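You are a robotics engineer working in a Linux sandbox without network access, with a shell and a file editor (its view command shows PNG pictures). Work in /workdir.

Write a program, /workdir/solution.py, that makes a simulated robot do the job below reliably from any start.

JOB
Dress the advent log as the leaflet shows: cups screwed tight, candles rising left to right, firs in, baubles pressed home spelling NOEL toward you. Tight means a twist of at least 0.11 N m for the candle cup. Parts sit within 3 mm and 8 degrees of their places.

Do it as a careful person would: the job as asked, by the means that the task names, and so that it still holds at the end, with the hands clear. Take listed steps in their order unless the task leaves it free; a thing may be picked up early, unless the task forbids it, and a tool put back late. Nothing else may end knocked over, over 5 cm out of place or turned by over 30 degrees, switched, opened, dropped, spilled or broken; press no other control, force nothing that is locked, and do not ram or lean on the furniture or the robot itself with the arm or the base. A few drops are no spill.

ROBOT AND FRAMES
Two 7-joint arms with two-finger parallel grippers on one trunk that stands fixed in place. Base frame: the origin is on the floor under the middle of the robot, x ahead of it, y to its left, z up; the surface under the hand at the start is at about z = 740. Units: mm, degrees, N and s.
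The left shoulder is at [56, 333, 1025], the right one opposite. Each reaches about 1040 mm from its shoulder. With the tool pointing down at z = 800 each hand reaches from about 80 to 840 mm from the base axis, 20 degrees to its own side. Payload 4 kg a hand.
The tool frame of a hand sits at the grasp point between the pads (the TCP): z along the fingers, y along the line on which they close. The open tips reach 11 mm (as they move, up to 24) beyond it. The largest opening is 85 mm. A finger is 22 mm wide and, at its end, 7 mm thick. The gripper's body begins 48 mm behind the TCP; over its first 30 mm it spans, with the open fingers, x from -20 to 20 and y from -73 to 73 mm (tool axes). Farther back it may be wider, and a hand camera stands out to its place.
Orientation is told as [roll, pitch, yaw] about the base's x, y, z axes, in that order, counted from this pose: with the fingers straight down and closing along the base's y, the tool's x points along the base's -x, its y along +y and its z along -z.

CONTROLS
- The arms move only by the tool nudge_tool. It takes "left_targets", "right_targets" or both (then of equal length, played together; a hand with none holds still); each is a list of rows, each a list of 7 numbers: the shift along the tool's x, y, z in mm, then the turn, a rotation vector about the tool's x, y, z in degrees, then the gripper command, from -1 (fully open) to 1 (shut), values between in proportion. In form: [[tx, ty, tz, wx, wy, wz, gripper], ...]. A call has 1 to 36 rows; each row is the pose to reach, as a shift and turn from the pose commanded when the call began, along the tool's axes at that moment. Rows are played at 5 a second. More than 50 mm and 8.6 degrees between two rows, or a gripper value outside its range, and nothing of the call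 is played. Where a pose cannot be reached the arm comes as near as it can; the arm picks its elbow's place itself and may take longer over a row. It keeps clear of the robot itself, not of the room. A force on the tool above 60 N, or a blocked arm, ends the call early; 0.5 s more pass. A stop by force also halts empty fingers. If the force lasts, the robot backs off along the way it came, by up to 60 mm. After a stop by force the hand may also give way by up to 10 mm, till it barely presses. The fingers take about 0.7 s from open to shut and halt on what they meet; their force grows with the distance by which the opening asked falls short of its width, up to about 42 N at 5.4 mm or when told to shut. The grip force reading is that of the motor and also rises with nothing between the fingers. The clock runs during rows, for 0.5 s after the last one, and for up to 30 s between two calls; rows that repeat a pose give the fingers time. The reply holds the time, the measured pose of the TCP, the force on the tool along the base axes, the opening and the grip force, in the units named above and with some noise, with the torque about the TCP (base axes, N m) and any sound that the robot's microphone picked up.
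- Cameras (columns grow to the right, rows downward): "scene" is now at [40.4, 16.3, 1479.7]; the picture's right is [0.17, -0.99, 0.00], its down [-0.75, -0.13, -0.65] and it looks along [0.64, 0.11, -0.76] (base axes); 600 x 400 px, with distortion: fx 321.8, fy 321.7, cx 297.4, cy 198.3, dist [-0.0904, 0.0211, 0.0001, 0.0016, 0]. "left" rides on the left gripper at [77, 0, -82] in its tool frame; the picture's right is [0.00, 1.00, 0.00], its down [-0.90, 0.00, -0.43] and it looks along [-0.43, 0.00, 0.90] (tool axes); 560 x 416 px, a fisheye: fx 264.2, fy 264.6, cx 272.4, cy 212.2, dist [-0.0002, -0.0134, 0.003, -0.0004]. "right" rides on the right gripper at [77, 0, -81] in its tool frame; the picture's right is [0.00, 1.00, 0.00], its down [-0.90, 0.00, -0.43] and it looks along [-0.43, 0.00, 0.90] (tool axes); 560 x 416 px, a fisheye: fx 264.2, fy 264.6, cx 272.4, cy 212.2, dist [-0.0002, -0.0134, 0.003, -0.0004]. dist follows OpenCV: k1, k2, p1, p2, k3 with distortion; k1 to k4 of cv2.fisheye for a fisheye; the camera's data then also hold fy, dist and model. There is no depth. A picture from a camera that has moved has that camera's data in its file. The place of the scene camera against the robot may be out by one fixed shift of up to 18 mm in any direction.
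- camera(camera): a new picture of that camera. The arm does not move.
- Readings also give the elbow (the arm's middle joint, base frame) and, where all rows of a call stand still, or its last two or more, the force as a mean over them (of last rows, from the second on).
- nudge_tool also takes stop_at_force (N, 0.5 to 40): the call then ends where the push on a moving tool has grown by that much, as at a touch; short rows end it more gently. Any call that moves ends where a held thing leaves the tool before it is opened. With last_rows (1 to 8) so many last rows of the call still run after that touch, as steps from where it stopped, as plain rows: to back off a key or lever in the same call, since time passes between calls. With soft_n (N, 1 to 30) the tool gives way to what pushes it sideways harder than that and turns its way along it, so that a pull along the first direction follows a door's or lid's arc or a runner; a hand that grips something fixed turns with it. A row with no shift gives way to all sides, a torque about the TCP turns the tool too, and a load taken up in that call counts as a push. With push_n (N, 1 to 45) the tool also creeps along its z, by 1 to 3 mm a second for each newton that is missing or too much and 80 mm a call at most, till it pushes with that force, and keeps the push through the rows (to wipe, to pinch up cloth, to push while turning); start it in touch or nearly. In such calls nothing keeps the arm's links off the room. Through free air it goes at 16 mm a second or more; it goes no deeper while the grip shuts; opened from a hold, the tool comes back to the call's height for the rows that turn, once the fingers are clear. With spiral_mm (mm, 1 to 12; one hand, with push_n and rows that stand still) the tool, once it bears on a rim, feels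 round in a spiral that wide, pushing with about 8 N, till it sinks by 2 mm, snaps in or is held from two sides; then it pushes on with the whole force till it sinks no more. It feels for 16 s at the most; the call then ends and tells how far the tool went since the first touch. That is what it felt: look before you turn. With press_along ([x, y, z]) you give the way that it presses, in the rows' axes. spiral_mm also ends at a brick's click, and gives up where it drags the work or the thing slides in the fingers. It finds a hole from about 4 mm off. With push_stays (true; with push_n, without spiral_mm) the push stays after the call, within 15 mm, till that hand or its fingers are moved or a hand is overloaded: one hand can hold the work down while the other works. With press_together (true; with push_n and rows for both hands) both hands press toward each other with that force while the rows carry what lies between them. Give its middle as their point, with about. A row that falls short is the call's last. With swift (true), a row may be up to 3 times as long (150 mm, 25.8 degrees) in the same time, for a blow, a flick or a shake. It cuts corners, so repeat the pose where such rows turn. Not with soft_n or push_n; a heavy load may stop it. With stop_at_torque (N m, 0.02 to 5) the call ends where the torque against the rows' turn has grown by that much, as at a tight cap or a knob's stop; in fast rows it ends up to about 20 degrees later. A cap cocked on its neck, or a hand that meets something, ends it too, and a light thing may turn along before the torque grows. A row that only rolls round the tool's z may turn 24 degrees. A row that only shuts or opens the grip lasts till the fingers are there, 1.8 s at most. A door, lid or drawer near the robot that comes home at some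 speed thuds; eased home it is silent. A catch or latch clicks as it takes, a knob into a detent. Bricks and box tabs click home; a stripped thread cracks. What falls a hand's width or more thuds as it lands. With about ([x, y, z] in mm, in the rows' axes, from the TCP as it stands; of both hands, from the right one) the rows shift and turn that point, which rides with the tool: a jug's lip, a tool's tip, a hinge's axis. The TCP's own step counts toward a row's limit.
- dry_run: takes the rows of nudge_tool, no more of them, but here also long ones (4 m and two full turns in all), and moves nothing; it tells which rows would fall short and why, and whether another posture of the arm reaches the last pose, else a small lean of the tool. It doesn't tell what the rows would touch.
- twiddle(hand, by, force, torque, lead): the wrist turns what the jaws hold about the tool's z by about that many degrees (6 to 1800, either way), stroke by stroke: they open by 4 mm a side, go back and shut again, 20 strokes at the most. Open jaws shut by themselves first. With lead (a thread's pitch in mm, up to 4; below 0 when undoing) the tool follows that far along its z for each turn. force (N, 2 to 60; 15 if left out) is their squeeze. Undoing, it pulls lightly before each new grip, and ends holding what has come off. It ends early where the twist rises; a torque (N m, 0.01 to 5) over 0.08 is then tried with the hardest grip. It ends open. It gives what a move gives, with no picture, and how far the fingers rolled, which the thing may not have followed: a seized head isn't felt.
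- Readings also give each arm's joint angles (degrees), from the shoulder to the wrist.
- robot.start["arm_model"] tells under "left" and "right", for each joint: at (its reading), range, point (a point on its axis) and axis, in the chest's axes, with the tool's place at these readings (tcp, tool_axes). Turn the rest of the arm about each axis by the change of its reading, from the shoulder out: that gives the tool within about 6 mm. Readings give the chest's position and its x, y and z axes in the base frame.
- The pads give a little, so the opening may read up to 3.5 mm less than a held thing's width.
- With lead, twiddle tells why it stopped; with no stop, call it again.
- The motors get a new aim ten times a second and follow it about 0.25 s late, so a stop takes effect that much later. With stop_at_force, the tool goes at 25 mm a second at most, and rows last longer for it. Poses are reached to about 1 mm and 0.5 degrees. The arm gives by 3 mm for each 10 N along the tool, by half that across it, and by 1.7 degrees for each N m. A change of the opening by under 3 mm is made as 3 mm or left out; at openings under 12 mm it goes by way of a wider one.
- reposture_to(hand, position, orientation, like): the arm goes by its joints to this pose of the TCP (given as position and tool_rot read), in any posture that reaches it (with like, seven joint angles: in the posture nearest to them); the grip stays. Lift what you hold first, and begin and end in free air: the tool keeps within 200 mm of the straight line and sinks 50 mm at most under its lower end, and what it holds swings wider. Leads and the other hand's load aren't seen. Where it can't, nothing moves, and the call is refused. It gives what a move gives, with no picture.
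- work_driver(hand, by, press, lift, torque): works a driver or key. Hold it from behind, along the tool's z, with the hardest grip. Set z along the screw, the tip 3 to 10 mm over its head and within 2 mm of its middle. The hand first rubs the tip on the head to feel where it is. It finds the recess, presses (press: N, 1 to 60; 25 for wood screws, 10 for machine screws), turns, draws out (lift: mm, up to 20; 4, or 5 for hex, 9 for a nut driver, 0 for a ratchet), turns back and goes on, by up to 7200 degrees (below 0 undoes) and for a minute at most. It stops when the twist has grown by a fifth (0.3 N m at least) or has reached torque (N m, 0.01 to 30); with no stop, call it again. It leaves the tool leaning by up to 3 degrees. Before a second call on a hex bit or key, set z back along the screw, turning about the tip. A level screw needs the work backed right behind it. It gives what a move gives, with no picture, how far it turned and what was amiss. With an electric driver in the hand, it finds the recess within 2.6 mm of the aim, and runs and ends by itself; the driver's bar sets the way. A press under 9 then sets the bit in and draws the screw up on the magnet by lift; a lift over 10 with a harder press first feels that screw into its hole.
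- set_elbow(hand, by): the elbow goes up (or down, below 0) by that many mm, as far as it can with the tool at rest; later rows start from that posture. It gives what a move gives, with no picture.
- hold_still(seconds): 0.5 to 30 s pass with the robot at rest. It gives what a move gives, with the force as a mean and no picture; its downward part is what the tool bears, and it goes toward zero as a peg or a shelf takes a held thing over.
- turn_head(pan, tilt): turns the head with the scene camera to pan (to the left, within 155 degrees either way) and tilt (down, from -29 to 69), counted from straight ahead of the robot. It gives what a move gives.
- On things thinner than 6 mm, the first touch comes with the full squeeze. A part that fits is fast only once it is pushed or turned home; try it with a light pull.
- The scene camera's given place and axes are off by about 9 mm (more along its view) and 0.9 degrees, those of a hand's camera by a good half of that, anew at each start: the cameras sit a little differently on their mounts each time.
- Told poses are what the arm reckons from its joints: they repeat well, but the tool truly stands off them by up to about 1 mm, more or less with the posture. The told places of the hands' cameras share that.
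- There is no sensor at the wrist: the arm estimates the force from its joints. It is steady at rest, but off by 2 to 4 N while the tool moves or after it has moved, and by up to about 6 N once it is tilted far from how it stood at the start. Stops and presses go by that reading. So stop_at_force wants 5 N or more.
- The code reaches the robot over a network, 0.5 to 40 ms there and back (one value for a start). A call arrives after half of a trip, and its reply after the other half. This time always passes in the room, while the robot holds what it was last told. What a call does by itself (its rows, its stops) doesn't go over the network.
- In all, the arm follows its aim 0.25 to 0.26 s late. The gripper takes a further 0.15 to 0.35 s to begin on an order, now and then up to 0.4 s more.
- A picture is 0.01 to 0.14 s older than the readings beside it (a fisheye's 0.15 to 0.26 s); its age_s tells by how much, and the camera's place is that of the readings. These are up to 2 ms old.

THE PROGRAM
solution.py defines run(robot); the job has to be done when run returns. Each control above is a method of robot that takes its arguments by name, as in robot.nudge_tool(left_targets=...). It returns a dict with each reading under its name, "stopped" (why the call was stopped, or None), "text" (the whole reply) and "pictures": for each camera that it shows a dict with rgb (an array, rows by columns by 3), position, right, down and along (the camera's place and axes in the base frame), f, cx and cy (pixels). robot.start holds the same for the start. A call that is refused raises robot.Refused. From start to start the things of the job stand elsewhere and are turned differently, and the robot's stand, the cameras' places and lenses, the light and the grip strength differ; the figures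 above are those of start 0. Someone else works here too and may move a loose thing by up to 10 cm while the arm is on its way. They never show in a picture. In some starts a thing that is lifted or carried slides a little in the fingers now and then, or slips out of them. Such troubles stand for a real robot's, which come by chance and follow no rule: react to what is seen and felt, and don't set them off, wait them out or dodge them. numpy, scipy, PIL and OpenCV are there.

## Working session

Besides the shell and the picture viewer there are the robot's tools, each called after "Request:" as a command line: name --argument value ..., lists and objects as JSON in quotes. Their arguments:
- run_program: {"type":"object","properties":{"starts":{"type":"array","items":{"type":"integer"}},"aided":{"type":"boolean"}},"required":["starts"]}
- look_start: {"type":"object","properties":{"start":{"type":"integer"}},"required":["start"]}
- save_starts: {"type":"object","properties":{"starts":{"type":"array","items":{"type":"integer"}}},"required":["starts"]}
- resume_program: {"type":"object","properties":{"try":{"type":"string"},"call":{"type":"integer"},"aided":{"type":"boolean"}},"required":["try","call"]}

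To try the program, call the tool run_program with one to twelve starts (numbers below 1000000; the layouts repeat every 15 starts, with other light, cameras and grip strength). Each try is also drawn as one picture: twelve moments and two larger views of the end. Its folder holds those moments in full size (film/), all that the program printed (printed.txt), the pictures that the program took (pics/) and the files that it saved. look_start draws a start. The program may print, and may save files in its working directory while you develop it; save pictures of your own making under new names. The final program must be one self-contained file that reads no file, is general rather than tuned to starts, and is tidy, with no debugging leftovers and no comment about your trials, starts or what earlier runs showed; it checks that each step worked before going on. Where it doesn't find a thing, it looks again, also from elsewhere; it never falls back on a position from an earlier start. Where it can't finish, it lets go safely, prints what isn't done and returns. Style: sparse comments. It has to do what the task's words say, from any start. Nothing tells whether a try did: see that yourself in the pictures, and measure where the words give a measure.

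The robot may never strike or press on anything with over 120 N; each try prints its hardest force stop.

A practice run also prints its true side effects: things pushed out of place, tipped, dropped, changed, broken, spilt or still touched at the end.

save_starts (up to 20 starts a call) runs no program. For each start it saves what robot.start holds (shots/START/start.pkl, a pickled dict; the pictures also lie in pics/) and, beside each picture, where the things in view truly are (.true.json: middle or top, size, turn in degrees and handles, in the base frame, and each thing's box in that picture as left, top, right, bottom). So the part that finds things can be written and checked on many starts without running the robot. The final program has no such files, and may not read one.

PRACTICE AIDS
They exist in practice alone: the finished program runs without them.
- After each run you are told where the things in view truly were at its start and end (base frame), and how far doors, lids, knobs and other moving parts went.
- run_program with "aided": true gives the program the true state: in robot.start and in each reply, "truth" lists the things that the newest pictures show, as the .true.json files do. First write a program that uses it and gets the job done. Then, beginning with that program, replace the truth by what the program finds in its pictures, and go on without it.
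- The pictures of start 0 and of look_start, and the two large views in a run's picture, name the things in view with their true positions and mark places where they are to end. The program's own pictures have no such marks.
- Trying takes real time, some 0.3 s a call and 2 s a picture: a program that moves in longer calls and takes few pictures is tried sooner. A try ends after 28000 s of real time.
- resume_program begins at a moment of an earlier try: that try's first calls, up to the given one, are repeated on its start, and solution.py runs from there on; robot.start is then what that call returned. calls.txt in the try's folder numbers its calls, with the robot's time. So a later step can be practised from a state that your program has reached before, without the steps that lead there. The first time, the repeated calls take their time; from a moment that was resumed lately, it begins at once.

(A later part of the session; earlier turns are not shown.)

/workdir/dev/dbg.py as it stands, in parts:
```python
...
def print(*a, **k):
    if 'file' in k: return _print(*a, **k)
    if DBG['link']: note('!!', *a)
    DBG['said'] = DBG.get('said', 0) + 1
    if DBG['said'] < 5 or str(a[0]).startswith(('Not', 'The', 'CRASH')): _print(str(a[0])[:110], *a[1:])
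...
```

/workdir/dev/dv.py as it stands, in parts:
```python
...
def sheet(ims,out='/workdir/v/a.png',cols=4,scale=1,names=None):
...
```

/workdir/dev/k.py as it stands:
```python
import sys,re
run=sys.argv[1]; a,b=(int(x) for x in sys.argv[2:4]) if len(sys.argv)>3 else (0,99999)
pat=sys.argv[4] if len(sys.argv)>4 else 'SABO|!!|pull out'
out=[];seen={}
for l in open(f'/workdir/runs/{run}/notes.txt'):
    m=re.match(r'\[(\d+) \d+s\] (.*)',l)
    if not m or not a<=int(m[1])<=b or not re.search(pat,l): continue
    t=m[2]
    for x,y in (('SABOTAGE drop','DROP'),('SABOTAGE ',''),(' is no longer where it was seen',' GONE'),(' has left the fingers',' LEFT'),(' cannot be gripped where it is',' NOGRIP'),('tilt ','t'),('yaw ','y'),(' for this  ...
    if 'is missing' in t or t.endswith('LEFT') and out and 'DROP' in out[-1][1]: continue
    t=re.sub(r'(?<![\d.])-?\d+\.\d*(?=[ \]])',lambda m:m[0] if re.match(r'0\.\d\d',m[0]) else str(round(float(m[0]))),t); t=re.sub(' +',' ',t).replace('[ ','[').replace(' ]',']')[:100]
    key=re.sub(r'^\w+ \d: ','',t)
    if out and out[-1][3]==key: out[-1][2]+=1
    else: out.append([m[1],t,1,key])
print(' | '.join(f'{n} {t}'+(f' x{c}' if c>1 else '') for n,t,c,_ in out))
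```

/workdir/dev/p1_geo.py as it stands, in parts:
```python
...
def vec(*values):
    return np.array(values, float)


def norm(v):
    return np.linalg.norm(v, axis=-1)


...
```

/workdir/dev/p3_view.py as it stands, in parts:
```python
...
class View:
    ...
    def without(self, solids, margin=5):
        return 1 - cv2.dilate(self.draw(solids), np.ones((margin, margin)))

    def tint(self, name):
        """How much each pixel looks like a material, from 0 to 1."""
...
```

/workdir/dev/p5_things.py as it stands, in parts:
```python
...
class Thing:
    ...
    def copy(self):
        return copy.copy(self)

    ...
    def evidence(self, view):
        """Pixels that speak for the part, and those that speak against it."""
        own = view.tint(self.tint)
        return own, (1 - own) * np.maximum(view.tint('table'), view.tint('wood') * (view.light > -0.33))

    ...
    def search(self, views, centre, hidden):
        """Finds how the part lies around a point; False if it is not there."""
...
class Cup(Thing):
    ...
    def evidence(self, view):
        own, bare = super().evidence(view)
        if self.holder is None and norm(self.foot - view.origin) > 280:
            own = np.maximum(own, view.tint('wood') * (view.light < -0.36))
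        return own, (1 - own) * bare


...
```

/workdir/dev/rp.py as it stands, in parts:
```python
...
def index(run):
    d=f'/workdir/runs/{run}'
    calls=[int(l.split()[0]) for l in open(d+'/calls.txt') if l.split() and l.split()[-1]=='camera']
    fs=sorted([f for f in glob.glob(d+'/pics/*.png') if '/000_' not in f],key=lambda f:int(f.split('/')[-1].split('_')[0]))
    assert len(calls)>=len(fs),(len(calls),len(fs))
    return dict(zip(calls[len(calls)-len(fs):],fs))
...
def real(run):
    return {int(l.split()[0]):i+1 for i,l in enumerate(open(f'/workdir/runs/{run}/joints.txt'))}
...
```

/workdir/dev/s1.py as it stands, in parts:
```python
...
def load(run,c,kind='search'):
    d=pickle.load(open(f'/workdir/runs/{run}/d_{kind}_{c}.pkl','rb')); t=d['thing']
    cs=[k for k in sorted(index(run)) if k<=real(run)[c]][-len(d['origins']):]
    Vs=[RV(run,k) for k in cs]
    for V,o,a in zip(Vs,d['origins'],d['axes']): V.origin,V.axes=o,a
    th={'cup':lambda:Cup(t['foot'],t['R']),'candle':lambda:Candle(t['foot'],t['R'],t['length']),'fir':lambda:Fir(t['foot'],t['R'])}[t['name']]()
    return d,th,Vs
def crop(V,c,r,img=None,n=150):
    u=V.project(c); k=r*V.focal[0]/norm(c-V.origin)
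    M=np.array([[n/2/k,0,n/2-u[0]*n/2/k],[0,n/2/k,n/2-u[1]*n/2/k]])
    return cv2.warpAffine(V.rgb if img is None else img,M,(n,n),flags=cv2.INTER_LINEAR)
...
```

```bash
cd /workdir/dev && cat p3_view.py | sed -n 1,80p; ls /workdir/runs/021_start50 | head -50; ls /workdir/runs/021_start50/pics | sed -n 60,110p | tr '\n' ' '
```

```text
# ---------------------------------------------------------------- pictures

TABLE = 740.0

# Bounds on log red/green, log green/blue and log brightness.
TINTS = {
    'table': ((-0.06, 0.06), (-0.1, 0.085), (-0.8, None)),
    'wood': ((0.065, 0.32), (0.13, 0.52), (-0.8, None)),
    'brass': ((0.08, 0.62), (0.43, None), (-2.2, None)),
    'red': ((0.36, None), (None, 0.27), (-2.6, None)),
    'green': ((None, -0.14), (0.1, None), (-2.2, None)),
    'blue': ((None, -0.16), (None, -0.12), (-2.6, None)),
    'copper': ((0.33, 0.85), (0.18, 0.62), (-2.2, -0.4)),
    'champagne': ((0.02, 0.095), (0.085, 0.25), (-0.9, None)),
}


class View:
    """A picture with its camera; colours are taken relative to the bare table's."""

    def __init__(self, picture, mount=(0, 0, 0, 0, 0, 0)):
        self.picture = picture
        self.told = np.array([picture['right'], picture['down'], picture['along']], float)
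        self.focal = vec(picture['f'], picture['fy'])
        self.middle = vec(picture['cx'], picture['cy'])
        self.remount(mount)
        rgb = np.asarray(picture['rgb'], np.float32) + 6
        self.size = rgb.shape[1::-1]
        self.pixels = np.dstack(np.meshgrid(*map(np.arange, self.size))).astype(float)
        spots, colours = self.on_level(self.pixels[::4, ::4], TABLE), rgb[::4, ::4]
        bare = (spots[..., 0] > 300) & (spots[..., 0] < 850) & (abs(spots[..., 1] - 100) < 550)
        bare &= (colours.min(-1) > 70) & (colours[..., 0] < 1.6 * colours[..., 2])
        self.white = np.median(colours[bare], 0) if bare.sum() > 200 else vec(180, 166, 140)
        self.logs = np.log(rgb / self.white).astype(np.float32)
        smooth = cv2.GaussianBlur(self.logs, (0, 0), 0.7)
        self.light = self.logs.mean(-1)
        self.warm = smooth[..., 0] - smooth[..., 1]
        self.yellow = smooth[..., 1] - smooth[..., 2]
        self.tints = {}

    def remount(self, mount):
        """Corrects the told place of the camera by a shift and a turn in its own axes."""
        self.origin = self.picture['position'] + np.asarray(mount[:3], float) @ self.told
        self.axes = turn(mount[3:]).T @ self.told

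    def project(self, points):
        local = (np.asarray(points, float) - self.origin) @ self.axes.T
        radius = norm(local[..., :2]) + 1e-9
        angle = np.arctan2(radius, local[..., 2])
        return local[..., :2] * (angle * self.bend(angle) / radius)[..., None] * self.focal + self.middle

    def bend(self, angle):
        return 1 + angle ** 2 * np.polyval(self.picture['dist'][::-1], angle ** 2)

    def rays(self, pixels):
        flat = (np.asarray(pixels, float) - self.middle) / self.focal
        angle = radius = norm(flat) + 1e-9
        for _ in range(4):
            angle = radius / self.bend(angle)
        local = np.concatenate([flat * (np.sin(angle) / radius)[..., None], np.cos(angle)[..., None]], -1)
        return local @ self.axes

    def on_level(self, pixels, z):
        rays = self.rays(pixels)
        return self.origin + rays * ((z - self.origin[2]) / np.minimum(rays[..., 2], -1e-3))[..., None]

    def sample(self, image, pixels):
        pixels = np.asarray(pixels, np.float32)
        flat = pixels.reshape(-1, 2)
        flat = np.pad(flat, ((0, -len(flat) % 512), (0, 0))).reshape(-1, 512, 2)
        values = cv2.remap(image.astype(np.float32, copy=False), flat, None, cv2.INTER_LINEAR)
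        return values.reshape(-1, *image.shape[2:])[:pixels[..., 0].size].reshape(pixels.shape[:-1] + image.shape[2:])

    def at(self, image, points):
        return self.sample(image, self.project(points))

    def unobstructed(self):
        """The pixels inside the lens's circle that the open fingers leave free."""
calls.txt
ck_bauble_1.pkl
ck_bauble_2.pkl
ck_bauble_3.pkl
ck_bauble_4.pkl
ck_candle_1.pkl
ck_candle_2.pkl
ck_candle_3.pkl
ck_candle_4.pkl
ck_clearing_the_hands.pkl
ck_cup_1.pkl
ck_cup_2.pkl
ck_cup_3.pkl
ck_cup_4.pkl
ck_fir_1.pkl
ck_fir_2.pkl
ck_looking_at_the_log.pkl
ck_placing_the_log.pkl
d_search_1132.pkl
d_search_1148.pkl
d_search_281.pkl
d_search_292.pkl
d_search_302.pkl
d_search_441.pkl
d_search_554.pkl
d_search_672.pkl
d_search_786.pkl
d_search_904.pkl
d_search_948.pkl
d_search_960.pkl
film
film.png
joints.txt
notes.txt
pics
printed.txt
solution.py
1025_right.png 1032_right.json 1032_right.png 1046_left.json 1046_left.png 1047_right.json 1047_right.png 1050_right.json 1050_right.png 1053_right.json 1053_right.png 1062_right.json 1062_right.png 1069_right.json 1069_right.png 1074_left.json 1074_left.png 1075_right.json 1075_right.png 1079_right.json 1079_right.png 1082_right.json 1082_right.png 1092_right.json 1092_right.png 1101_right.json 1101_right.png 1104_left.json 1104_left.png 1105_right.json 1105_right.png 1108_right.json 1108_right.png 1111_right.json 1111_right.png 1120_right.json 1120_right.png 1130_right.json 1130_right.png 1134_left.json 1134_left.png 1135_right.json 1135_right.png 1138_right.json 1138_right.png 1141_right.json 1141_right.png 1150_right.json 1150_right.png 1157_right.json 1157_right.png 
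```

```bash
cd /workdir/dev && cat > s4.py <<'EOF'
from s1 import *
ims=[]
for a in sys.argv[1:]:
    run,c=a.split(':'); run=run.replace('_','_start'); c=int(c); d,th,Vs=load(run,c); t=vec(*d['truth']['centre']); r=th.length/2+50
    ks=[k for k in sorted(index(run)) if k<=real(run)[c]][-4:]
    hid=[h for h in d['hidden'] if isinstance(h,np.ndarray)]
    print(a,'guess',th.foot,'centre',d['centre'],'truth',t)
    ims+=[crop(V,t,r,pic(run,k)['rgb'].copy()) for V,k in zip(Vs,ks)]
    ims+=[crop(V,t,r,(255*np.dstack([th.evidence(V)[1],V.tint(th.tint)*V.without(hid,3),1-V.without(hid,3)])).astype(np.uint8)) for V in Vs]
sheet(ims,cols=8)
EOF
python3 s4.py 021_50:281 021_50:292 021_50:948 021_50:960; sed -n 80,124p p3_view.py; grep -n "def screen" -A22 p4_boards.py
```

```text
021_50:281 guess [561.5 -34.6 740. ] centre [570.5 -70.6 750. ] truth [529. -78. 799.]
021_50:292 guess [ 558.  -141.2  740. ] centre [ 617.  -137.6  641.3] truth [529. -78. 799.]
021_50:948 guess [ 559.3 -162.5  740. ] centre [ 571.6 -163.1  750.4] truth [ 514. -172.  799.]
021_50:960 guess [524. -96. 785.] centre [529.1 -92.  798.6] truth [530. -92. 799.]
        """The pixels inside the lens's circle that the open fingers leave free."""
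        u, v = (self.pixels - self.middle).transpose(2, 0, 1)
        return (np.hypot(u, v) < 272) & ((v < 32) | ((abs(u) < 58) & (v < 160)))

    def draw(self, solids, low=(0, 0), shape=None, zoom=1):
        """The share of each pixel that convex solids cover."""
        shape = shape or self.size[::-1]
        canvas = np.zeros(np.multiply(shape, zoom), np.uint8)
        for solid in solids:
            corners = ((self.project(solid) - low + 0.5) * zoom - 0.5) * 16
            cv2.fillConvexPoly(canvas, cv2.convexHull(np.round(corners).astype(np.int32)), 255, cv2.LINE_8, 4)
        return cv2.resize(canvas, shape[::-1], interpolation=cv2.INTER_AREA).astype(np.float32) / 255

    def without(self, solids, margin=5):
        return 1 - cv2.dilate(self.draw(solids), np.ones((margin, margin)))

    def tint(self, name):
        """How much each pixel looks like a material, from 0 to 1."""
        if name not in self.tints:
            share = 1.0
            for image, (low, high) in zip((self.warm, self.yellow, self.light), TINTS[name]):
                if low is not None:
                    share = share * np.clip(0.5 + (image - low) / (0.03 + 0.4 * abs(low)), 0, 1)
                if high is not None:
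                    share = share * np.clip(0.5 + (high - image) / (0.03 + 0.4 * abs(high)), 0, 1)
            self.tints[name] = share.astype(np.float32)
        return self.tints[name]

    def marks(self):
        """Pixels at the middles of dark spots in wood."""
        if 'marks' not in self.tints:
            bright = np.exp(self.light)
            around = cv2.morphologyEx(bright, cv2.MORPH_CLOSE, np.ones((17, 17), np.uint8))
            depth = 1 - bright / around
            labels, _ = ndimage.label((depth > 0.42) & (around > 0.45))
            spots = []
            for i, box in enumerate(ndimage.find_objects(labels), 1):
                box = tuple(slice(max(s.start - 5, 0), s.stop + 5) for s in box)
                reach = ndimage.distance_transform_edt(labels[box] != i)
                ring = (reach > 2.5) & (reach < 4.5)
                if self.tint('wood')[box][ring].mean() > 0.8 and depth[box][ring].max() < 0.36:
                    weight = np.maximum(depth[box] - 0.2, 0) * (reach < 2.5)
                    spots.append(np.average(self.pixels[box].reshape(-1, 2), 0, weight.ravel()))
            self.tints['marks'] = np.reshape(spots, (-1, 2))
        return self.tints['marks']
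42:    def screen(self, view, points):
43-        """The board's solids if it stands between a camera and some of the points, else none."""
44-        low = points[points[:, 2] < self.top - 6]
45-        crossings = low + (view.origin - low) * (self.top - low[:, 2:]) / (view.origin[2] - low[:, 2:])
46-        return self.solids() if ((self.clearance(crossings) < 0) & (self.clearance(low) > 0)).any() else []
47-
48-    @classmethod
49-    def find(cls, views, others=(), near=None, within=130.0):
50-        """Fits the outline to the wood in the pictures, then the holes; None if it is not there."""
51-        points = level(cls.top)
52-        votes = [v.at(v.tint('wood') - v.tint('table') + sum(map(v.tint, cls.laden)), points) for v in views]
53-        wood = np.clip(np.sum(votes, 0) / np.maximum(np.sum(np.abs(votes), 0), 1), -1, 1)
54-        for other in others:
55-            wood[other.clearance(points) < 0] = -0.5
56-        allowed = True if near is None else norm(GRID - near[:2]) < within
57-        half = int(norm(vec(*cls.size)) / 2 / CELL) + 6
58-        window = np.stack(np.mgrid[-half:half + 1, -half:half + 1], -1) * CELL
59-        best = (0.0, None)
60-        for yaw in np.arange(-180.0, 0.0, 3.0):
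61-            outside = cls(0, 0, yaw).clearance(window)
62-            inner, rim, ring = outside < 0, (outside < 0) & (outside > -16), (outside > 0) & (outside < 16)
63-            kernel = 0.4 * inner / inner.sum() + 0.3 * rim / rim.sum() - 0.3 * ring / ring.sum()
64-            score = cv2.filter2D(wood, -1, kernel.astype(np.float32), borderType=cv2.BORDER_CONSTANT) * allowed
```

View /workdir/v/a.png

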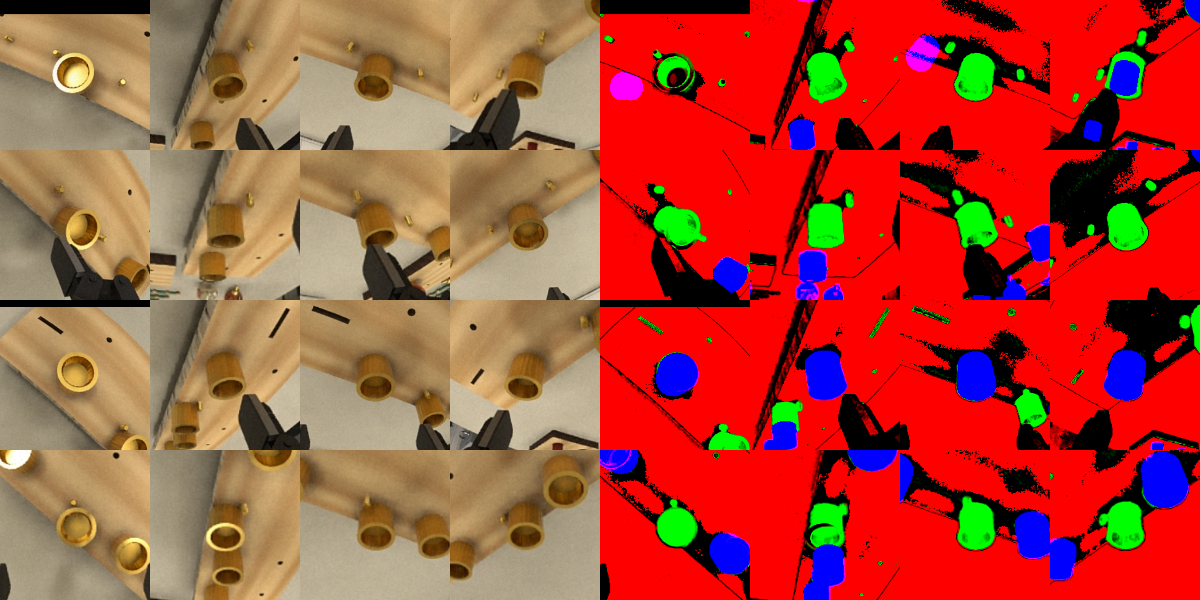

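```bash
cd /workdir/dev && python3 k.py 021_start54 150 345 'survey|search|hollow|take|!!|laid|rake|not found|DROP|drop|put'; echo; python3 k.py 021_start54 490 700 'search|take|!!|laid|rake|not found|drop|poke .0, [05]|hold1'; echo;  python3 k.py 021_start54 880 1110 'search|take|!!|laid|rake|not found|drop|poke .0, [05]|hold1'; echo;  python3 k.py 021_start54 1500 1570 'search|take|!!|laid|rake|not found|drop|poke .0, [05]|hold1'
```

```text
163 survey [488 7 -90] err [0 0 0] can92* can62* can77* can107* fir* fir* N* O E L cup cup | 167 take cup [551 -296 768] -50 err [41 -16 0] t0/0 y-90/-163 m 0.99 | 172 cup 3: right fingers closed to 0 mm instead of 30 mm | 180 survey [488 7 -90] err [0 0 0] can92* can62* can77* can107* fir* fir* N* O E L cup cup | 190 search cup True [560 -241 754] err [0 0 0] t2/0 y-48/-63 m 0.98 c 0.83 | 190 hollow True err [0 0 0] t0/0 y-48/-63 | 193 take cup [560 -241 768] -30 err [0 0 0] t0/0 y-48/-63 m 0.98 | 212 survey [488 7 -90] err [0 1 0] can92* can62* can77* can107* fir* fir* N* O E L cup | 216 take cup [475 -266 768] -30 err [0 0 0] t0/0 y-90/-165 m 0.99 | 221 DROP cup [509 -130 884] | 231 survey [488 7 -90] err [0 1 0] can92* can62* can77* can107* fir* fir* N* O E L | 240 search cup True [810 -102 754] err [0 1 -1] t100/84 y-32/-178 m 0.97 c 0.82 | 240 hollow False err [0 1 2] t100/84 y-32/-178 | 240 rake cup [810 -102 757] | 255 search cup True [812 -104 754] err [1 1 -1] t99/84 y155/179 m 0.96 c 0.82 | 255 hollow False err [1 1 2] t99/84 y155/179 | 255 rake cup [812 -104 757] | 270 search cup True [802 -103 754] err [0 2 -1] t96/88 y62/175 m 0.98 c 0.86 | 270 hollow False err [0 2 1] t96/88 y62/175 | 270 rake cup [802 -103 756] | 285 search cup True [819 -97 754] err [1 1 -1] t93/90 y51/-178 m 0.97 c 0.82 | 285 hollow False err [1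 1 0] t90/90 y-129/-178 | 285 rake cup [819 -97 755] | 300 search cup True [815 -96 754] err [0 1 -1] t94/90 y-165/180 m 0.97 c 0.83 | 300 hollow False err [0 1 0] t90/90 y1/180 | 300 rake cup [815 -96 755] | 315 search cup True [805 -95 754] err [0 1 -1] t93/90 y126/177 m 0.97 c 0.82 | 315 hollow False err [0 1 0] t90/90 y125/177 | 315 rake cup [805 -95 755] | 331 search cup True [798 -94 754] err [0 2 -1] t87/90 y-51/175 m 0.97 c 0.82 | 331 hollow False err [0 2 0] t90/90 y-29/175 | 331 cup 4: cup cannot be laid so that it can be taken | 336 survey [488 7 -90] err [0 1 0] can92* can62* can77* can107* fir* fir* N* O E L cup | 345 search cup True [798 -94 754] err [0 1 -1] t87/90 y-115/175 m 0.97 c 0.81 | 345 hollow False err [0 1 0] t90/90 y22/175

490 take candle [776 -244 821] 5 err [0 0 0] t0/0 y-85/-86 m 0.94 | 496 DROP candle [587 -85 950] | 518 search candle True [586 -84 788] err [0 0 2] t1/0 y-90/-87 m 0.99 c 0.80 | 521 take candle [586 -85 817] -140 err [0 0 0] t0/0 y-90/-87 m 0.97 | 529 laid [428 -323 788] err [0 0 2] t0/0 y-90/-84 | 540 search candle True [428 -323 787] err [0 0 1] t0/0 y-47/-84 m 0.99 c 0.86 | 544 take candle [428 -323 817] 20 err [0 0 0] t0/0 y-90/-84 m 0.98 | 552 hold1 err [0 0 14] t0/0 y-90/-81 -> tool [0 0 0] | 557 poke (0, 0) 15 [488 7 -90] err [0 0 0] | 563 poke (0, 5) 15  | 569 poke (0, 0) 15 [488 7 -90] err [1 0 0] | 651 candle 3: candle does not go in | 658 laid [426 -316 802] err [-6 -2 16] t0/0 y-79/-71 | 674 search candle True [430 -314 788] err [-1 0 2] t0/0 y-47/-71 m 0.99 c 0.86 | 677 take candle [430 -314 817] -10 err [0 0 0] t0/0 y-90/-71 m 0.98 | 683 hold1 err [0 0 0] t0/0 y-90/-70 -> tool [0 0 0] | 687 poke (0, 0) 0 [488 7 -90] err [0 0 0]

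881 hold1 err [-1 -1 6] t0/1 y90/90 -> tool [0 0 0] | 886 poke (0, 0) 5 [488 7 -90] err [0 0 0] | 892 poke (0, 5) 4  | 898 poke (0, 0) 12 [488 7 -90] err [0 0 0] | 982 fir 2: fir does not go in | 987 laid [464 276 798] err [-1 -7 12] t0/0 y90/90 | 1004 search fir True [464 283 786] err [-1 0 0] t0/0 y-91/90 m 0.93 c 0.60 | 1007 take fir [464 283 812] -91 err [-1 0 0] t0/0 y-91/90 m 0.93 | 1014 hold1 err [0 0 0] t0/0 y90/-90 -> tool [0 0 0] | 1016 poke (0, 0) 0 [488 9 -90] err [0 1 0] | 1034 take fir [758 260 820] -92 err [-2 0 0] t0/0 y-92/-91 m 0.99 | 1039 DROP fir [555 186 917] | 1058 search fir False [665 508 748] err [118 322 -36] t89/18 y-80/-77 m 0.53 c 0.60 | 1072 search fir True [546 185 782] err [-1 -1 -2] t17/18 y-76/-77 m 0.98 c 0.54 | 1072 rake fir [546 185 785] | 1089 search fir True [580 188 766] err [0 0 1] t57/58 y-90/-89 m 0.98 c 0.87 | 1089 fir 1: left arm cannot reach [591 188 841] | 1104 search fir True [579 188 766] err [-1 0 1] t57/58 y-90/-89 m 0.98 c 0.87 | 1107 fir 1: reposture_to was refused: it found no way there; nothing moved

1532 search fir True [580 188 766] err [0 0 1] t58/59 y-90/-89 m 0.99 c 0.87 | 1536 take fir [634 188 766] -180 err [0 0 1] t58/59 y-90/-89 m 0.98 | 1539 fir 1: left fingers closed to 0 mm instead of 30 mm | 1554 search fir True [580 188 766] err [0 0 1] t58/59 y-90/-89 m 0.98 c 0.87 | 1558 take fir [634 188 766] -180 err [0 0 1] t58/59 y-90/-89 m 0.98 | 1561 fir 1: left fingers closed to 0 mm instead of 30 mm
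```

```bash
cd /workdir/dev && cat p2_arm.py | sed -n 1,193p
```

```text
# ---------------------------------------------------------------- arms

MAX_GAP = 85.0
UPPER_ARM, FOREARM, WRIST = 420.8, 314.3, 309.5
STRETCH = 722.0


def tip_reach(gap):
    """How far the fingertips stand beyond the TCP."""
    return float(np.interp(gap, [0, 22, 30, 45, 60, 71, 85], [24, 24, 23.5, 21.7, 18.8, 15.8, 11]))


def apart(balls, others):
    return (norm(balls[:, None, :3] - others[:, :3]) - balls[:, 3:] - others[:, 3]).min()


class Arm:
    def __init__(self, link, name):
        self.link, self.name = link, name
        self.side = 1.0 if name == 'left' else -1.0
        joints = np.array(link.state['arm_model'][name]['point']) @ np.array(link.state['chest axes'])
        self.shoulder = at_height(joints[0], joints[1][2]) + link.state['chest position']
        self.aim = self.pose()
        self.opening = MAX_GAP

    def read(self, key):
        return np.array(self.link.state[f'{self.name}_{key}'], float)

    def pose(self):
        R = Rotation.from_euler('xyz', self.read('tool_rot'), degrees=True).as_matrix() @ DOWNWARD
        return self.read('position'), R

    @property
    def gap(self):
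        return float(self.read('finger_gap'))

    def stretch(self, p, R):
        return norm(p - WRIST * R[:, 2] - self.shoulder)

    def elbow(self, p, R, swivel=0.0):
        span = p - WRIST * R[:, 2] - self.shoulder
        length, along = min(norm(span), STRETCH + 9), unit(span)
        ahead = (UPPER_ARM ** 2 - FOREARM ** 2 + length ** 2) / (2 * length)
        out = turn(-self.side * swivel * along) @ across(along)[1]
        return self.shoulder + ahead * along - np.sqrt(UPPER_ARM ** 2 - ahead ** 2) * out

    def posture(self, p, R):
        """Elbow-up joint angles for a pose, well within their limits; None if there are none."""
        if not 270 < self.stretch(p, R) < STRETCH + 9:
            return None
        for swivel in (0, 15, 30, -15, -30):
            elbow = self.elbow(p, R, swivel)
            upper, fore = unit(elbow - self.shoulder), unit(p - WRIST * R[:, 2] - elbow)
            ahead = np.sign(np.cross(UP, upper) @ np.cross(upper, fore))
            hinges = ahead * np.cross(UP, upper), np.cross(upper, fore), np.cross(fore, R[:, 2])
            q = vec(-self.side * azimuth(ahead * upper), ahead * angle_between(UP, upper),
                    self.side * signed_angle(hinges[0], hinges[1], upper), angle_between(upper, fore),
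                    self.side * signed_angle(hinges[1], hinges[2], fore), angle_between(fore, R[:, 2]),
                    self.side * signed_angle(hinges[2], -R[:, 1], R[:, 2]))
            if abs(q[2]) < 70 and abs(q[4]) < 125 and 10 < q[5] < 113 and abs(q[6]) < 168:
                return q
        return None

    def reaches(self, p, R):
        return self.posture(p, R) is not None

    def balls(self, p, R, gap):
        """The hand and the forearm as rows of middle and radius."""
        finger = gap / 2 + 5
        hand = np.array([(0, finger, 0, 20), (0, -finger, 0, 20), (0, 48, -52, 27), (0, -48, -52, 27), (0, 0, -62, 32),
                         (72, 0, -84, 36), (0, 0, -105, 48), (0, 0, -165, 62), (0, 0, -235, 55)], float)
        hand[:, :3] = p + hand[:, :3] @ R.T
        forearm = np.linspace(p - WRIST * R[:, 2], self.elbow(p, R), 5)
        return np.vstack([hand, np.column_stack([forearm, np.full(5, 54)])])

    def rows(self, poses):
        p0, R0 = self.aim
        grip = float(np.clip(1 - 2 * self.opening / MAX_GAP, -1, 1))
        return [[*map(float, R0.T @ (p - p0)), *map(float, rotvec_of(R0.T @ R)), grip] for p, R in poses]

    def play(self, poses, step=45.0, rest=1, **options):
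        """Runs through the poses; True if nothing stopped the arm."""
        way = [self.aim]
        for b, B in poses:
            a, A = way[-1]
            w = rotvec_of(A.T @ B)
            count = int(max(1, np.ceil(norm(b - a) / step), np.ceil(norm(w) / 8.2)))
            way += [(a + share * (b - a), A @ turn(share * w)) for share in np.arange(1, count + 1) / count]
        way = way[1:] + way[-1:] * rest
        while way:
            count = next((i for i, (_, R) in enumerate(way[:36]) if norm(rotvec_of(self.aim[1].T @ R)) > 170), 36)
            part, way = way[:count], way[count:]
            reply = self.link.call('nudge_tool', **{f'{self.name}_targets': self.rows(part)}, **options)
            if reply['stopped'] or 'push_n' in options:
                self.aim = self.pose()
                return not reply['stopped']
            self.aim = part[-1]
        (p, R), (here, facing) = self.aim, self.pose()
        share = 1.0 if self.off(p, R) > 4 else 0.25
        self.aim = p + share * (here - p), R @ turn(share * rotvec_of(R.T @ facing))
        return True

    def off(self, p, R):
        here, facing = self.pose()
        return max(norm(here - p), 2 * norm(rotvec_of(facing.T @ R)))

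    def move(self, p, R=None, **options):
        return self.play([(np.array(p, float), self.aim[1] if R is None else R)], **options)

    def shift(self, by, **options):
        return self.move(self.aim[0] + by, **options)

    def settle(self, p, R, within=1.2):
        """Takes out what is left of the distance to a pose."""
        for _ in range(2):
            here, facing = self.pose()
            if self.off(p, R) < within:
                break
            self.move(self.aim[0] + p - here, R @ facing.T @ self.aim[1])

    def open_to(self, gap):
        self.opening = gap
        self.play([self.aim], rest=1 + int(abs(self.gap - gap) > 25))

    def travel(self, p, R, height, rest=2):
        """Goes up to the height, across, and down to the pose, turning the wrist the way that it can."""
        q = self.posture(p, R)
        if q is None:
            raise Trouble(f'the {self.name} arm cannot reach {np.round(p)}')
        if self.read('elbow')[2] < self.elbow(*self.aim)[2] - 20:
            self.link.call('set_elbow', hand=self.name, by=100)
            self.aim = self.pose()
        a, A = self.aim
        now = self.read('joint angles')
        tilt = rotvec_of(turn_onto(A[:, 2], R[:, 2]))
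        spin = signed_angle(turn(tilt) @ A[:, 1], R[:, 1], -R[:, 2])
        swing = wrap(azimuth(p - self.shoulder) - azimuth(a - self.shoulder))
        spin += 360 * round((swing - spin - self.side * (q[6] - now[6])) / 360)
        start, end = at_height(a, max(a[2], height)), at_height(p, max(p[2], height))
        count = int(max(1, np.ceil(norm(end - start) / 44), np.ceil(np.hypot(spin, norm(tilt)) / 8)))
        poses = []
        for share in np.arange(count + 1) / count:
            facing = turn(share * tilt) @ A @ turn([0, 0, -share * spin])
            poses.append((self.within_reach(start + share * (end - start), facing), facing))
        if not self.play(poses[int(norm(start - a) < 1):] + [(p, R)], rest=rest):
            raise Trouble(f'the {self.name} arm was stopped: {self.link.state["stopped"]}')
        if self.off(p, R) > 6:
            self.reposture(self.within_reach(at_height(p, max(p[2], height + 70)), R), R)
            self.move(p, R, rest=rest)
        self.settle(p, R, 2.5)
        if self.off(p, R) > 6:
            raise Trouble(f'the {self.name} arm fell short of {np.round(p)}')

    def within_reach(self, p, R):
        inward = unit(at_height(self.shoulder - p, 0))
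        while self.stretch(p, R) > STRETCH + 6 and norm((self.shoulder - p)[:2]) > 300:
            p = p + 3 * inward
        return p

    def reposture(self, p, R):
        here, facing = self.aim
        if here[2] < p[2] - 20:
            self.move(self.within_reach(at_height(here, p[2]), facing))
        q = self.posture(p, R)
        angles = Rotation.from_matrix(R @ DOWNWARD).as_euler('xyz', degrees=True)
        options = {} if q is None else {'like': q.tolist()}
        self.link.call('reposture_to', hand=self.name, position=p.tolist(), orientation=angles.tolist(), **options)
        self.aim = self.pose()

    def untwist(self):
        """Brings the arm back to its plain posture if the elbow has wandered round."""
        plain = self.posture(*self.aim)
        if plain is not None and abs(wrap(self.read('joint angles') - plain))[[0, 2]].max() > 15:
            with contextlib.suppress(Trouble):
                self.reposture(*self.aim)


class Link:
    """The robot and its newest readings."""

    def __init__(self, robot):
        self.robot, self.state, self.snaps = robot, dict(robot.start), 0

    def call(self, control, **arguments):
        try:
            reply = getattr(self.robot, control)(**arguments)
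        except self.robot.Refused as refusal:
            raise Trouble(f'{control} was refused: {refusal}')
        self.state.update(reply)
        self.snaps += 'snap' in reply['text']
        return reply
```

```bash
cd /workdir/dev && cat jl.py; python3 jl.py 021_start54 550 572 r; echo; python3 jl.py 021_start54 880 905 l; grep -n "class Seat" -A22 p4_boards.py; grep -n "def seat" -A10 p4_boards.py
```

```text
import sys,re
run,a,b,h=sys.argv[1],int(sys.argv[2]),int(sys.argv[3]),3*(sys.argv[4]=='r')
for l in open(f'/workdir/runs/{run}/joints.txt'):
    v=re.findall(r'\[(.*?)\]',l); f=lambda s:' '.join(str(int(float(x))) for x in s.split())
    if a<=int(l.split()[0])<=b and 'camera' not in l and len(v)>5: print(l.split()[0],l.split()[1][:3],f(v[h]),'|',f(v[h+1]),'|',f(v[h+2]))
550 nud 510 -52 999 | 32 19 -4 98 10 43 128 | -2 1 0
551 nud 517 -26 922 | 32 27 -8 101 18 32 149 | -1 1 0
553 nud 518 -25 894 | 33 30 -6 103 20 28 146 | -2 0 0
554 nud 518 -26 894 | 32 29 -6 103 20 28 146 | -2 0 0
555 nud 518 -26 893 | 33 29 -6 103 21 28 146 | -1 0 0
556 nud 518 -26 891 | 33 30 -6 103 21 27 146 | -2 0 -1
557 nud 518 -26 891 | 33 30 -6 103 21 27 145 | -2 -2 9
558 nud 517 -26 904 | 32 28 -7 102 21 30 146 | 0 2 -1
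559 nud 518 -24 895 | 33 30 -6 103 22 29 144 | 0 -2 1
560 nud 518 -23 894 | 33 30 -6 103 22 28 145 | 1 -7 3
561 nud 517 -22 894 | 33 30 -6 102 22 29 145 | 2 -7 5
562 nud 517 -22 891 | 33 30 -6 103 22 28 144 | 0 1 -1
563 nud 518 -22 891 | 33 30 -6 103 22 28 144 | -1 0 10
564 nud 519 -22 891 | 33 30 -6 103 22 28 144 | 0 1 4
565 nud 516 -25 891 | 32 30 -7 104 22 27 145 | 1 4 -1
566 nud 517 -25 893 | 31 30 -8 103 21 28 146 | -2 4 -1
567 nud 518 -26 893 | 32 30 -7 103 21 29 145 | -3 4 -1
568 nud 519 -26 891 | 32 30 -8 103 22 28 145 | -2 5 0
569 nud 519 -25 891 | 32 30 -7 103 22 27 144 | -4 3 9
570 nud 519 -25 891 | 32 30 -7 103 22 27 144 | -2 4 1
571 nud 520 -25 891 | 31 30 -8 102 22 28 145 | -2 4 -2
572 nud 519 -26 894 | 32 30 -8 103 22 28 145 | -2 4 -1

882 nud 488 -145 863 | 54 54 14 55 -12 72 48 | 0 3 5
883 nud 488 -145 863 | 54 54 14 55 -12 72 48 | -1 3 7
884 nud 489 -145 863 | 53 54 14 54 -12 73 48 | 0 3 9
885 nud 487 -146 850 | 53 55 14 55 -12 71 48 | 1 0 -1
886 nud 488 -146 850 | 53 55 13 55 -12 71 48 | -1 2 8
887 nud 488 -146 861 | 53 55 13 54 -12 72 48 | 0 1 -1
888 nud 484 -145 862 | 54 54 14 56 -11 71 48 | 4 0 -1
889 nud 484 -145 862 | 54 54 14 56 -11 72 48 | 5 0 0
890 nud 484 -144 862 | 54 54 13 56 -11 71 48 | 6 0 1
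891 nud 485 -145 861 | 54 54 13 56 -11 71 48 | 2 1 -1
892 nud 486 -145 850 | 54 54 13 57 -11 69 48 | 2 1 10
893 nud 486 -145 850 | 54 54 13 57 -11 69 48 | 4 -1 3
894 nud 486 -146 850 | 53 55 13 56 -11 71 48 | 4 -2 -2
895 nud 488 -145 854 | 53 55 13 55 -11 72 48 | -1 -2 -2
896 nud 488 -145 854 | 53 55 13 55 -11 72 48 | -1 -1 -3
897 nud 488 -145 850 | 53 55 12 54 -11 72 48 | -2 0 -1
898 nud 488 -146 850 | 53 55 12 55 -11 71 48 | -6 1 11
899 nud 488 -146 850 | 53 55 12 55 -11 71 48 | -3 -2 4
900 nud 488 -145 850 | 53 55 12 56 -11 70 48 | -1 -4 0
901 nud 488 -142 852 | 52 54 12 56 -11 70 48 | 0 -3 -4
902 nud 488 -142 853 | 53 55 13 55 -10 71 48 | 0 -1 -3
903 nud 488 -142 851 | 53 55 13 55 -10 71 48 | -2 0 0
904 nud 489 -143 851 | 53 55 12 55 -10 71 48 | -4 1 10
905 nud 488 -142 851 | 53 55 12 55 -10 71 48 | -2 0 3
138:class Seat:
139-    """A place on a board: the height of its mouth over the board, and how far a part's foot goes in."""
140-
141-    def __init__(self, board, spot, mouth, depth):
142-        self.board, self.spot, self.mouth, self.depth = board, spot, mouth, depth
143-
144-    @property
145-    def foot(self):
146-        return self.board.place(self.spot, self.board.top + self.mouth - self.depth)
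147-
148-
149-def calibrate(sightings):
150-    """How a camera truly sits on its hand, from groups of pictures that each show the log at rest."""
151-    state = np.concatenate([np.zeros(6)] + [log.pose for log, _ in sightings])
152-
153-    def misses(values):
154-        for (log, views), pose in zip(sightings, values[6:].reshape(-1, 3)):
155-            log.pose = pose
156-            for view in views:
157-                view.remount(values[:6])
158-        off = [(view.project(log.place(mark)) - pixel) / 0.5 for log, view, mark, pixel in seen]
159-        return np.concatenate(off + [values[:6] / (4, 4, 7, 0.4, 0.4, 0.4)])
160-
113:    def seat(self, name, index):
114-        spots, mouth, depth = {'cup': (self.studs, 11, 8), 'candle': (self.studs, 28, 14),
115-                               'fir': (self.slots, 0, 12), 'bauble': (self.holes, 0, 14)}[name]
116-        return Seat(self, spots[index], mouth, depth)
117-
118-
119-class PickRack(Board):
120-    name, size, top = 'pick rack', (140, 230), 760.0
121-    holes = [(-35.0, -75.0), (35.0, -75.0), (-35.0, 0.0), (35.0, 0.0)]
122-    slots = [(-40.0, 82.0), (40.0, 82.0)]
123-    marks = holes + slots
```

```bash
cd /workdir/dev && P='search|take|!!|laid|rake|not found|drop|put|hand over'; python3 k.py 021_start53 580 660 "$P"; echo; python3 k.py 021_start49 240 420 "$P"; echo;  python3 k.py 021_start49 1020 1120 "$P"; echo; python3 k.py 021_start47 1000 1045 "$P|survey"; python3 k.py 021_start47 1130 1200 "$P"; python3 jl.py 021_start49 383 390 r;  python3 jl.py 021_start47 1158 1165 l
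```

```text
580 take fir [729 270 832] -88 err [-1 0 0] t0/0 y-88/-86 m 0.97 | 585 DROP fir [562 194 917] | 604 search fir False [663 508 749] err [112 318 -34] t88/21 y-74/-65 m 0.52 c 0.59 | 620 search fir True [550 191 783] err [-1 0 0] t21/21 y-65/-65 m 0.94 c 0.53 | 623 take fir [578 204 766] 26 err [-1 0 1] t21/21 y-64/-65 m 0.96 | 628 fir 1: left fingers closed to 5 mm instead of 30 mm | 645 search fir True [536 194 786] err [-1 0 0] t1/0 y5/5 m 0.98 c 0.61 | 648 take fir [536 194 812] 5 err [-1 0 0] t0/0 y5/5 m 0.98

246 DROP cup [580 -245 883] | 267 search cup True [580 -245 753] err [1 0 -1] t179/0 y130/-105 m 0.97 c 0.80 | 271 take cup [580 -245 768] -30 err [1 0 0] t0/0 y-50/-105 m 0.97 | 277 cup 3: right arm was stopped: stopped in row 1 (right hand): held thing left tool; commanded pose is | 295 search cup True [580 -243 754] err [0 1 0] t179/0 y128/-107 m 0.97 c 0.75 | 298 take cup [580 -243 768] -30 err [0 1 0] t0/0 y-52/-107 m 0.97 | 322 take cup [613 -364 768] -30 err [0 1 0] t0/0 y-90/-116 m 0.99 | 330 DROP cup [581 -298 883] | 350 search cup True [684 -354 754] err [1 1 0] t82/84 y35/-82 m 0.91 c 0.72 | 355 take cup [683 -355 769] 21 err [1 1 2] t82/84 y35/-82 m 0.91 | 360 put down cup | 366 laid [424 -335 757] err [1 -1 2] t90/84 y-90/166 | 378 search cup True [424 -334 754] err [1 0 -2] t94/84 y-169/166 m 0.97 c 0.84 | 383 take cup [424 -348 765] -90 err [1 0 0] t90/84 y-2/166 m 0.96 | 389 cup 4: right arm was stopped: stopped in row 5 (right hand): held thing left tool; commanded pose is | 413 cup 4: no cup SEEN

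1034 take bauble L [382 143 768] -81 err [1 0 0] t62/62 y100/100 m 0.96 | 1040 bauble 4: left arm was stopped: stopped in row 4 (left hand): held thing left tool; commanded pose i | 1049 rake bauble [415 -53 762] | 1058 bauble 4: bauble NOGRIP | 1072 take bauble L [400 -60 770] -15 err [0 0 0] t62/62 y-65/50 m 0.99 | 1077 put down bauble | 1083 laid [424 336 763] err [-2 0 1] t62/62 y-90/29 | 1090 take bauble L [425 340 769] 96 err [0 0 0] t62/62 y-84/29 m 0.96

1003 DROP bauble [487 137 896] | 1014 survey [485 31 -90] err [0 1 0] E | 1037 bauble 2: no bauble SEEN | 1040 survey [485 31 -90] err [0 1 0] E
1132 laid [424 337 762] err [1 0 0] t62/62 y-90/-87 | 1138 take bauble E [424 341 768] 87 err [0 0 0] t62/62 y-94/-87 m 0.93 | 1155 take bauble E [588 349 797] 2 err [1 1 0] t0/0 y-88/-88 m 0.93 | 1164 bauble 3: left arm fell short of [504 131 897] | 1165 put down bauble | 1169 laid [424 337 761] err [0 4 -1] t62/62 y0/1 | 1181 take bauble E [424 337 768] 91 err [0 1 0] t62/62 y-89/1 m 0.95
383 nud 424 -348 801 | -68 70 -52 103 2 53 117 | 3 -1 0
384 nud 424 -348 765 | -67 74 -49 102 4 50 119 | 4 -1 0
385 nud 424 -348 765 | -67 74 -49 102 4 50 119 | 4 -1 0
386 nud 424 -348 765 | -67 74 -49 102 4 50 119 | 4 -1 1
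387 nud 424 -348 791 | -68 71 -51 103 2 52 118 | 3 -1 -1
388 set 423 -348 790 | -45 57 -12 104 -36 62 155 | 2 0 0
389 nud 437 -322 862 | -43 40 -17 114 -40 54 159 | 3 0 -1
390 nud 436 -322 892 | -43 36 -17 113 -39 58 155 | 2 0 -1
1158 nud 589 349 798 | -28 45 -39 112 79 26 110 | -2 -1 0
1159 nud 589 349 798 | -28 45 -39 112 79 26 110 | -2 -1 0
1160 nud 589 349 823 | -31 43 -43 111 72 29 116 | -2 0 -1
1161 set 589 349 823 | -10 35 -12 112 31 13 151 | -2 0 1
1162 nud 505 129 901 | 19 24 -17 112 40 32 112 | -2 -1 8
1163 nud 505 130 900 | 19 24 -17 112 39 32 113 | -3 -2 13
1164 nud 504 134 888 | 20 26 -16 113 42 31 111 | -1 -2 0
1165 nud 504 135 918 | 17 23 -19 110 37 36 116 | -3 -1 -1
```

```bash
cd /workdir/dev && awk -F'[][ ]' '$2>=1138 && $2<=1170' /workdir/runs/021_start47/notes.txt | cut -c1-170; python3 jl.py 021_start47 1155 1158 l; sed -n '1160,1166p' /workdir/runs/021_start47/calls.txt | cut -c1-150
```

```text
[1138 2727s] take bauble E [423.9 340.6 768.5] 87 err [0.1 0.4 0.3] tilt 62/62 yaw -94/-87 m 0.93
[1145 2738s] hold1 err [0.4 0.2 1. ] tilt 0/0 yaw -92/-88 -> tool [-0.4  0.  -0. ]
[1147 2744s] poke (0, 0) 0.8 [664.5 314.2 -89.9] err [0.5 0.2 0.1]
[1147 2744s] leave 0.8 gap 44.7
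[1152 2752s] read E 0.72  0/0 yaw -90/-88
[1152 2752s] read E 0.72  0/0 yaw -90/-88
[1154 2755s] read E 0.73  0/0 yaw -88/-88
[1155 2756s] take bauble E [588.3 348.7 797. ] 2 err [0.9 0.8 0.5] tilt 0/0 yaw -88/-88 m 0.93
[1164 2771s] !! bauble 3: the left arm fell short of [504. 131. 897.]
[1165 2772s] put down bauble
[1169 2784s] laid [424.2 336.8 761.2] err [ 0.1  4.1 -1. ] tilt 62/62 yaw 0/1
1155 nud 588 349 833 | -32 43 -46 110 69 32 119 | -2 0 0
1156 nud 588 349 797 | -28 45 -39 112 78 27 110 | -2 -1 1
1157 nud 588 349 797 | -28 45 -39 112 79 26 110 | -2 -1 1
1158 nud 589 349 798 | -28 45 -39 112 79 26 110 | -2 -1 0
1160 2763.0 s nudge_tool
1161 2765.4 s set_elbow
1162 2768.7 s nudge_tool
1163 2769.7 s nudge_tool
1164 2770.6 s nudge_tool
1165 2772.1 s nudge_tool
1166 2777.3 s nudge_tool
```

```bash
cd /workdir/runs && python3 - <<'EOF'
import glob,re,numpy as np
for f in sorted(glob.glob('*/notes.txt')):
    last=''
    for l in open(f):
        if '] take ' in l: last=l.split('] take ')[1].split('[')[0].strip(); lp=l.split('] take ')[1].split('err')[0].split('[')[1]
        if 'hand over' in l: last+='HO'
        m=re.search(r'\[(\d+) .*hold1 err \[(.*?)\] (.*)->',l)
        if m:
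            e=np.array(m[2].split(),float)
            if np.linalg.norm(e)>3.5: print(f[:11],m[1],last,re.sub(' +',' ',lp),e.round().astype(int),m[3])
EOF
```

```text
015_start45 775 bauble E 608.6 381.8 796.9] -3  [ 4  0 -3] tilt 0/9 yaw -89/-88 
015_start48 579 bauble O 633.4 375.8 797. ] -2  [ 4  0 -1] tilt 0/10 yaw -89/-87 
015_start49 620 bauble O 589.9 251.6 797. ] 0  [ 3  0 -6] tilt 0/1 yaw -92/-92 
015_start49 672 bauble L 590.3 251.2 796.9] 1  [ 2  0 -4] tilt 0/0 yaw -92/-92 
015_start52 556 bauble E 677.8 413.1 796.8] 11  [ 6 -1 -3] tilt 0/12 yaw -91/-89 
015_start52 794 bauble O 605.3 433. 797. ] 18  [ 4 -2 -2] tilt 0/11 yaw -90/-88 
015_start52 882 bauble L 609.7 437.6 797.1] -3  [ 5 -1 -3] tilt 0/9 yaw -90/-91 
015_start53 841 bauble O 610.7 337.5 796.6] -8  [ 2  1 -3] tilt 0/10 yaw -89/-88 
017_start53 555 fir 776.2 352.3 820. ] -87  [0 0 6] tilt 0/0 yaw 90/91 
017_start53 726 fir 447.4 267.3 812. ] 89  [0 0 4] tilt 0/0 yaw 90/90 
017_start54 458 fir 757.2 260.1 820. ] -92  [ 0  0 27] tilt 0/0 yaw -90/-90 
017_start58 398 fir 749.9 329.6 820. ] -94  [0 1 6] tilt 0/0 yaw -90/-90 
017_start58 609 bauble E 657.9 425.8 768.5] 157  [ 1  2 -3] tilt 0/2 yaw -90/-90 
017_start58 688 bauble L 589.9 335.4 796.9] 0  [ 3  0 -4] tilt 0/1 yaw -91/-91 
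017_start59 573 bauble L 537.2 441.2 797. ] 0  [ 2  1 -4] tilt 0/1 yaw -87/-87 
020_start50 2939 bauble E 593.4 246. 796.9] -5  [ 4  0 -6] tilt 0/1 yaw -92/-90 
020_start50 6283 bauble L 596.4 246.9 796.9] -5  [ 2  0 -6] tilt 0/1 yaw -91/-90 
020_start53 1908 bauble L 396. 339.7 768.6] 90  [ 0  2 -4] tilt 0/2 yaw -90/-90 
020_start54 1327 bauble E 601.2 340.1 797. ] -11  [ 2  0 -6] tilt 0/1 yaw -92/-91 
020_start54 1375 bauble L 602. 338.3 797. ] 0  [ 3  0 -6] tilt 0/1 yaw -91/-91 
020_start55 812 fir 596.7 118.7 812. ] 90  [ 0  0 24] tilt 0/0 yaw -88/92 
021_start49 851 bauble E 662.8 250.7 797. ] -1  [ 3  0 -5] tilt 0/1 yaw -91/-90 
021_start49 993 bauble O 591.3 249.9 796.9] 15  [ 4 -1  0] tilt 0/1 yaw -91/-91 
021_start49 1012 bauble O 591.3 249.9 796.9] 15  [4 0 0] tilt 0/1 yaw -91/-90 
021_start50 1169 fir 400.8 -25.6 986.3] 0  [0 1 4] tilt 0/0 yaw 89/-91 
021_start53 251 cup  508.5 -323.9 767.5] -30  [0 0 5] tilt 0/0 yaw -90/-89 
021_start53 656 fir 535.8 194. 812. ] 5  [-1  1  7] tilt 0/0 yaw -90/-90 
021_start53 1095 bauble L 395.1 351.1 768.6] 89  [-1  3 -4] tilt 0/1 yaw -89/-89 
021_start54 552 candle  427.9 -323.1 817. ] 20  [ 0  0 14] tilt 0/0 yaw -90/-81 
021_start54 881 fir 758.7 340.1 820. ] -93  [-1 -1  6] tilt 0/1 yaw 90/90 
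```

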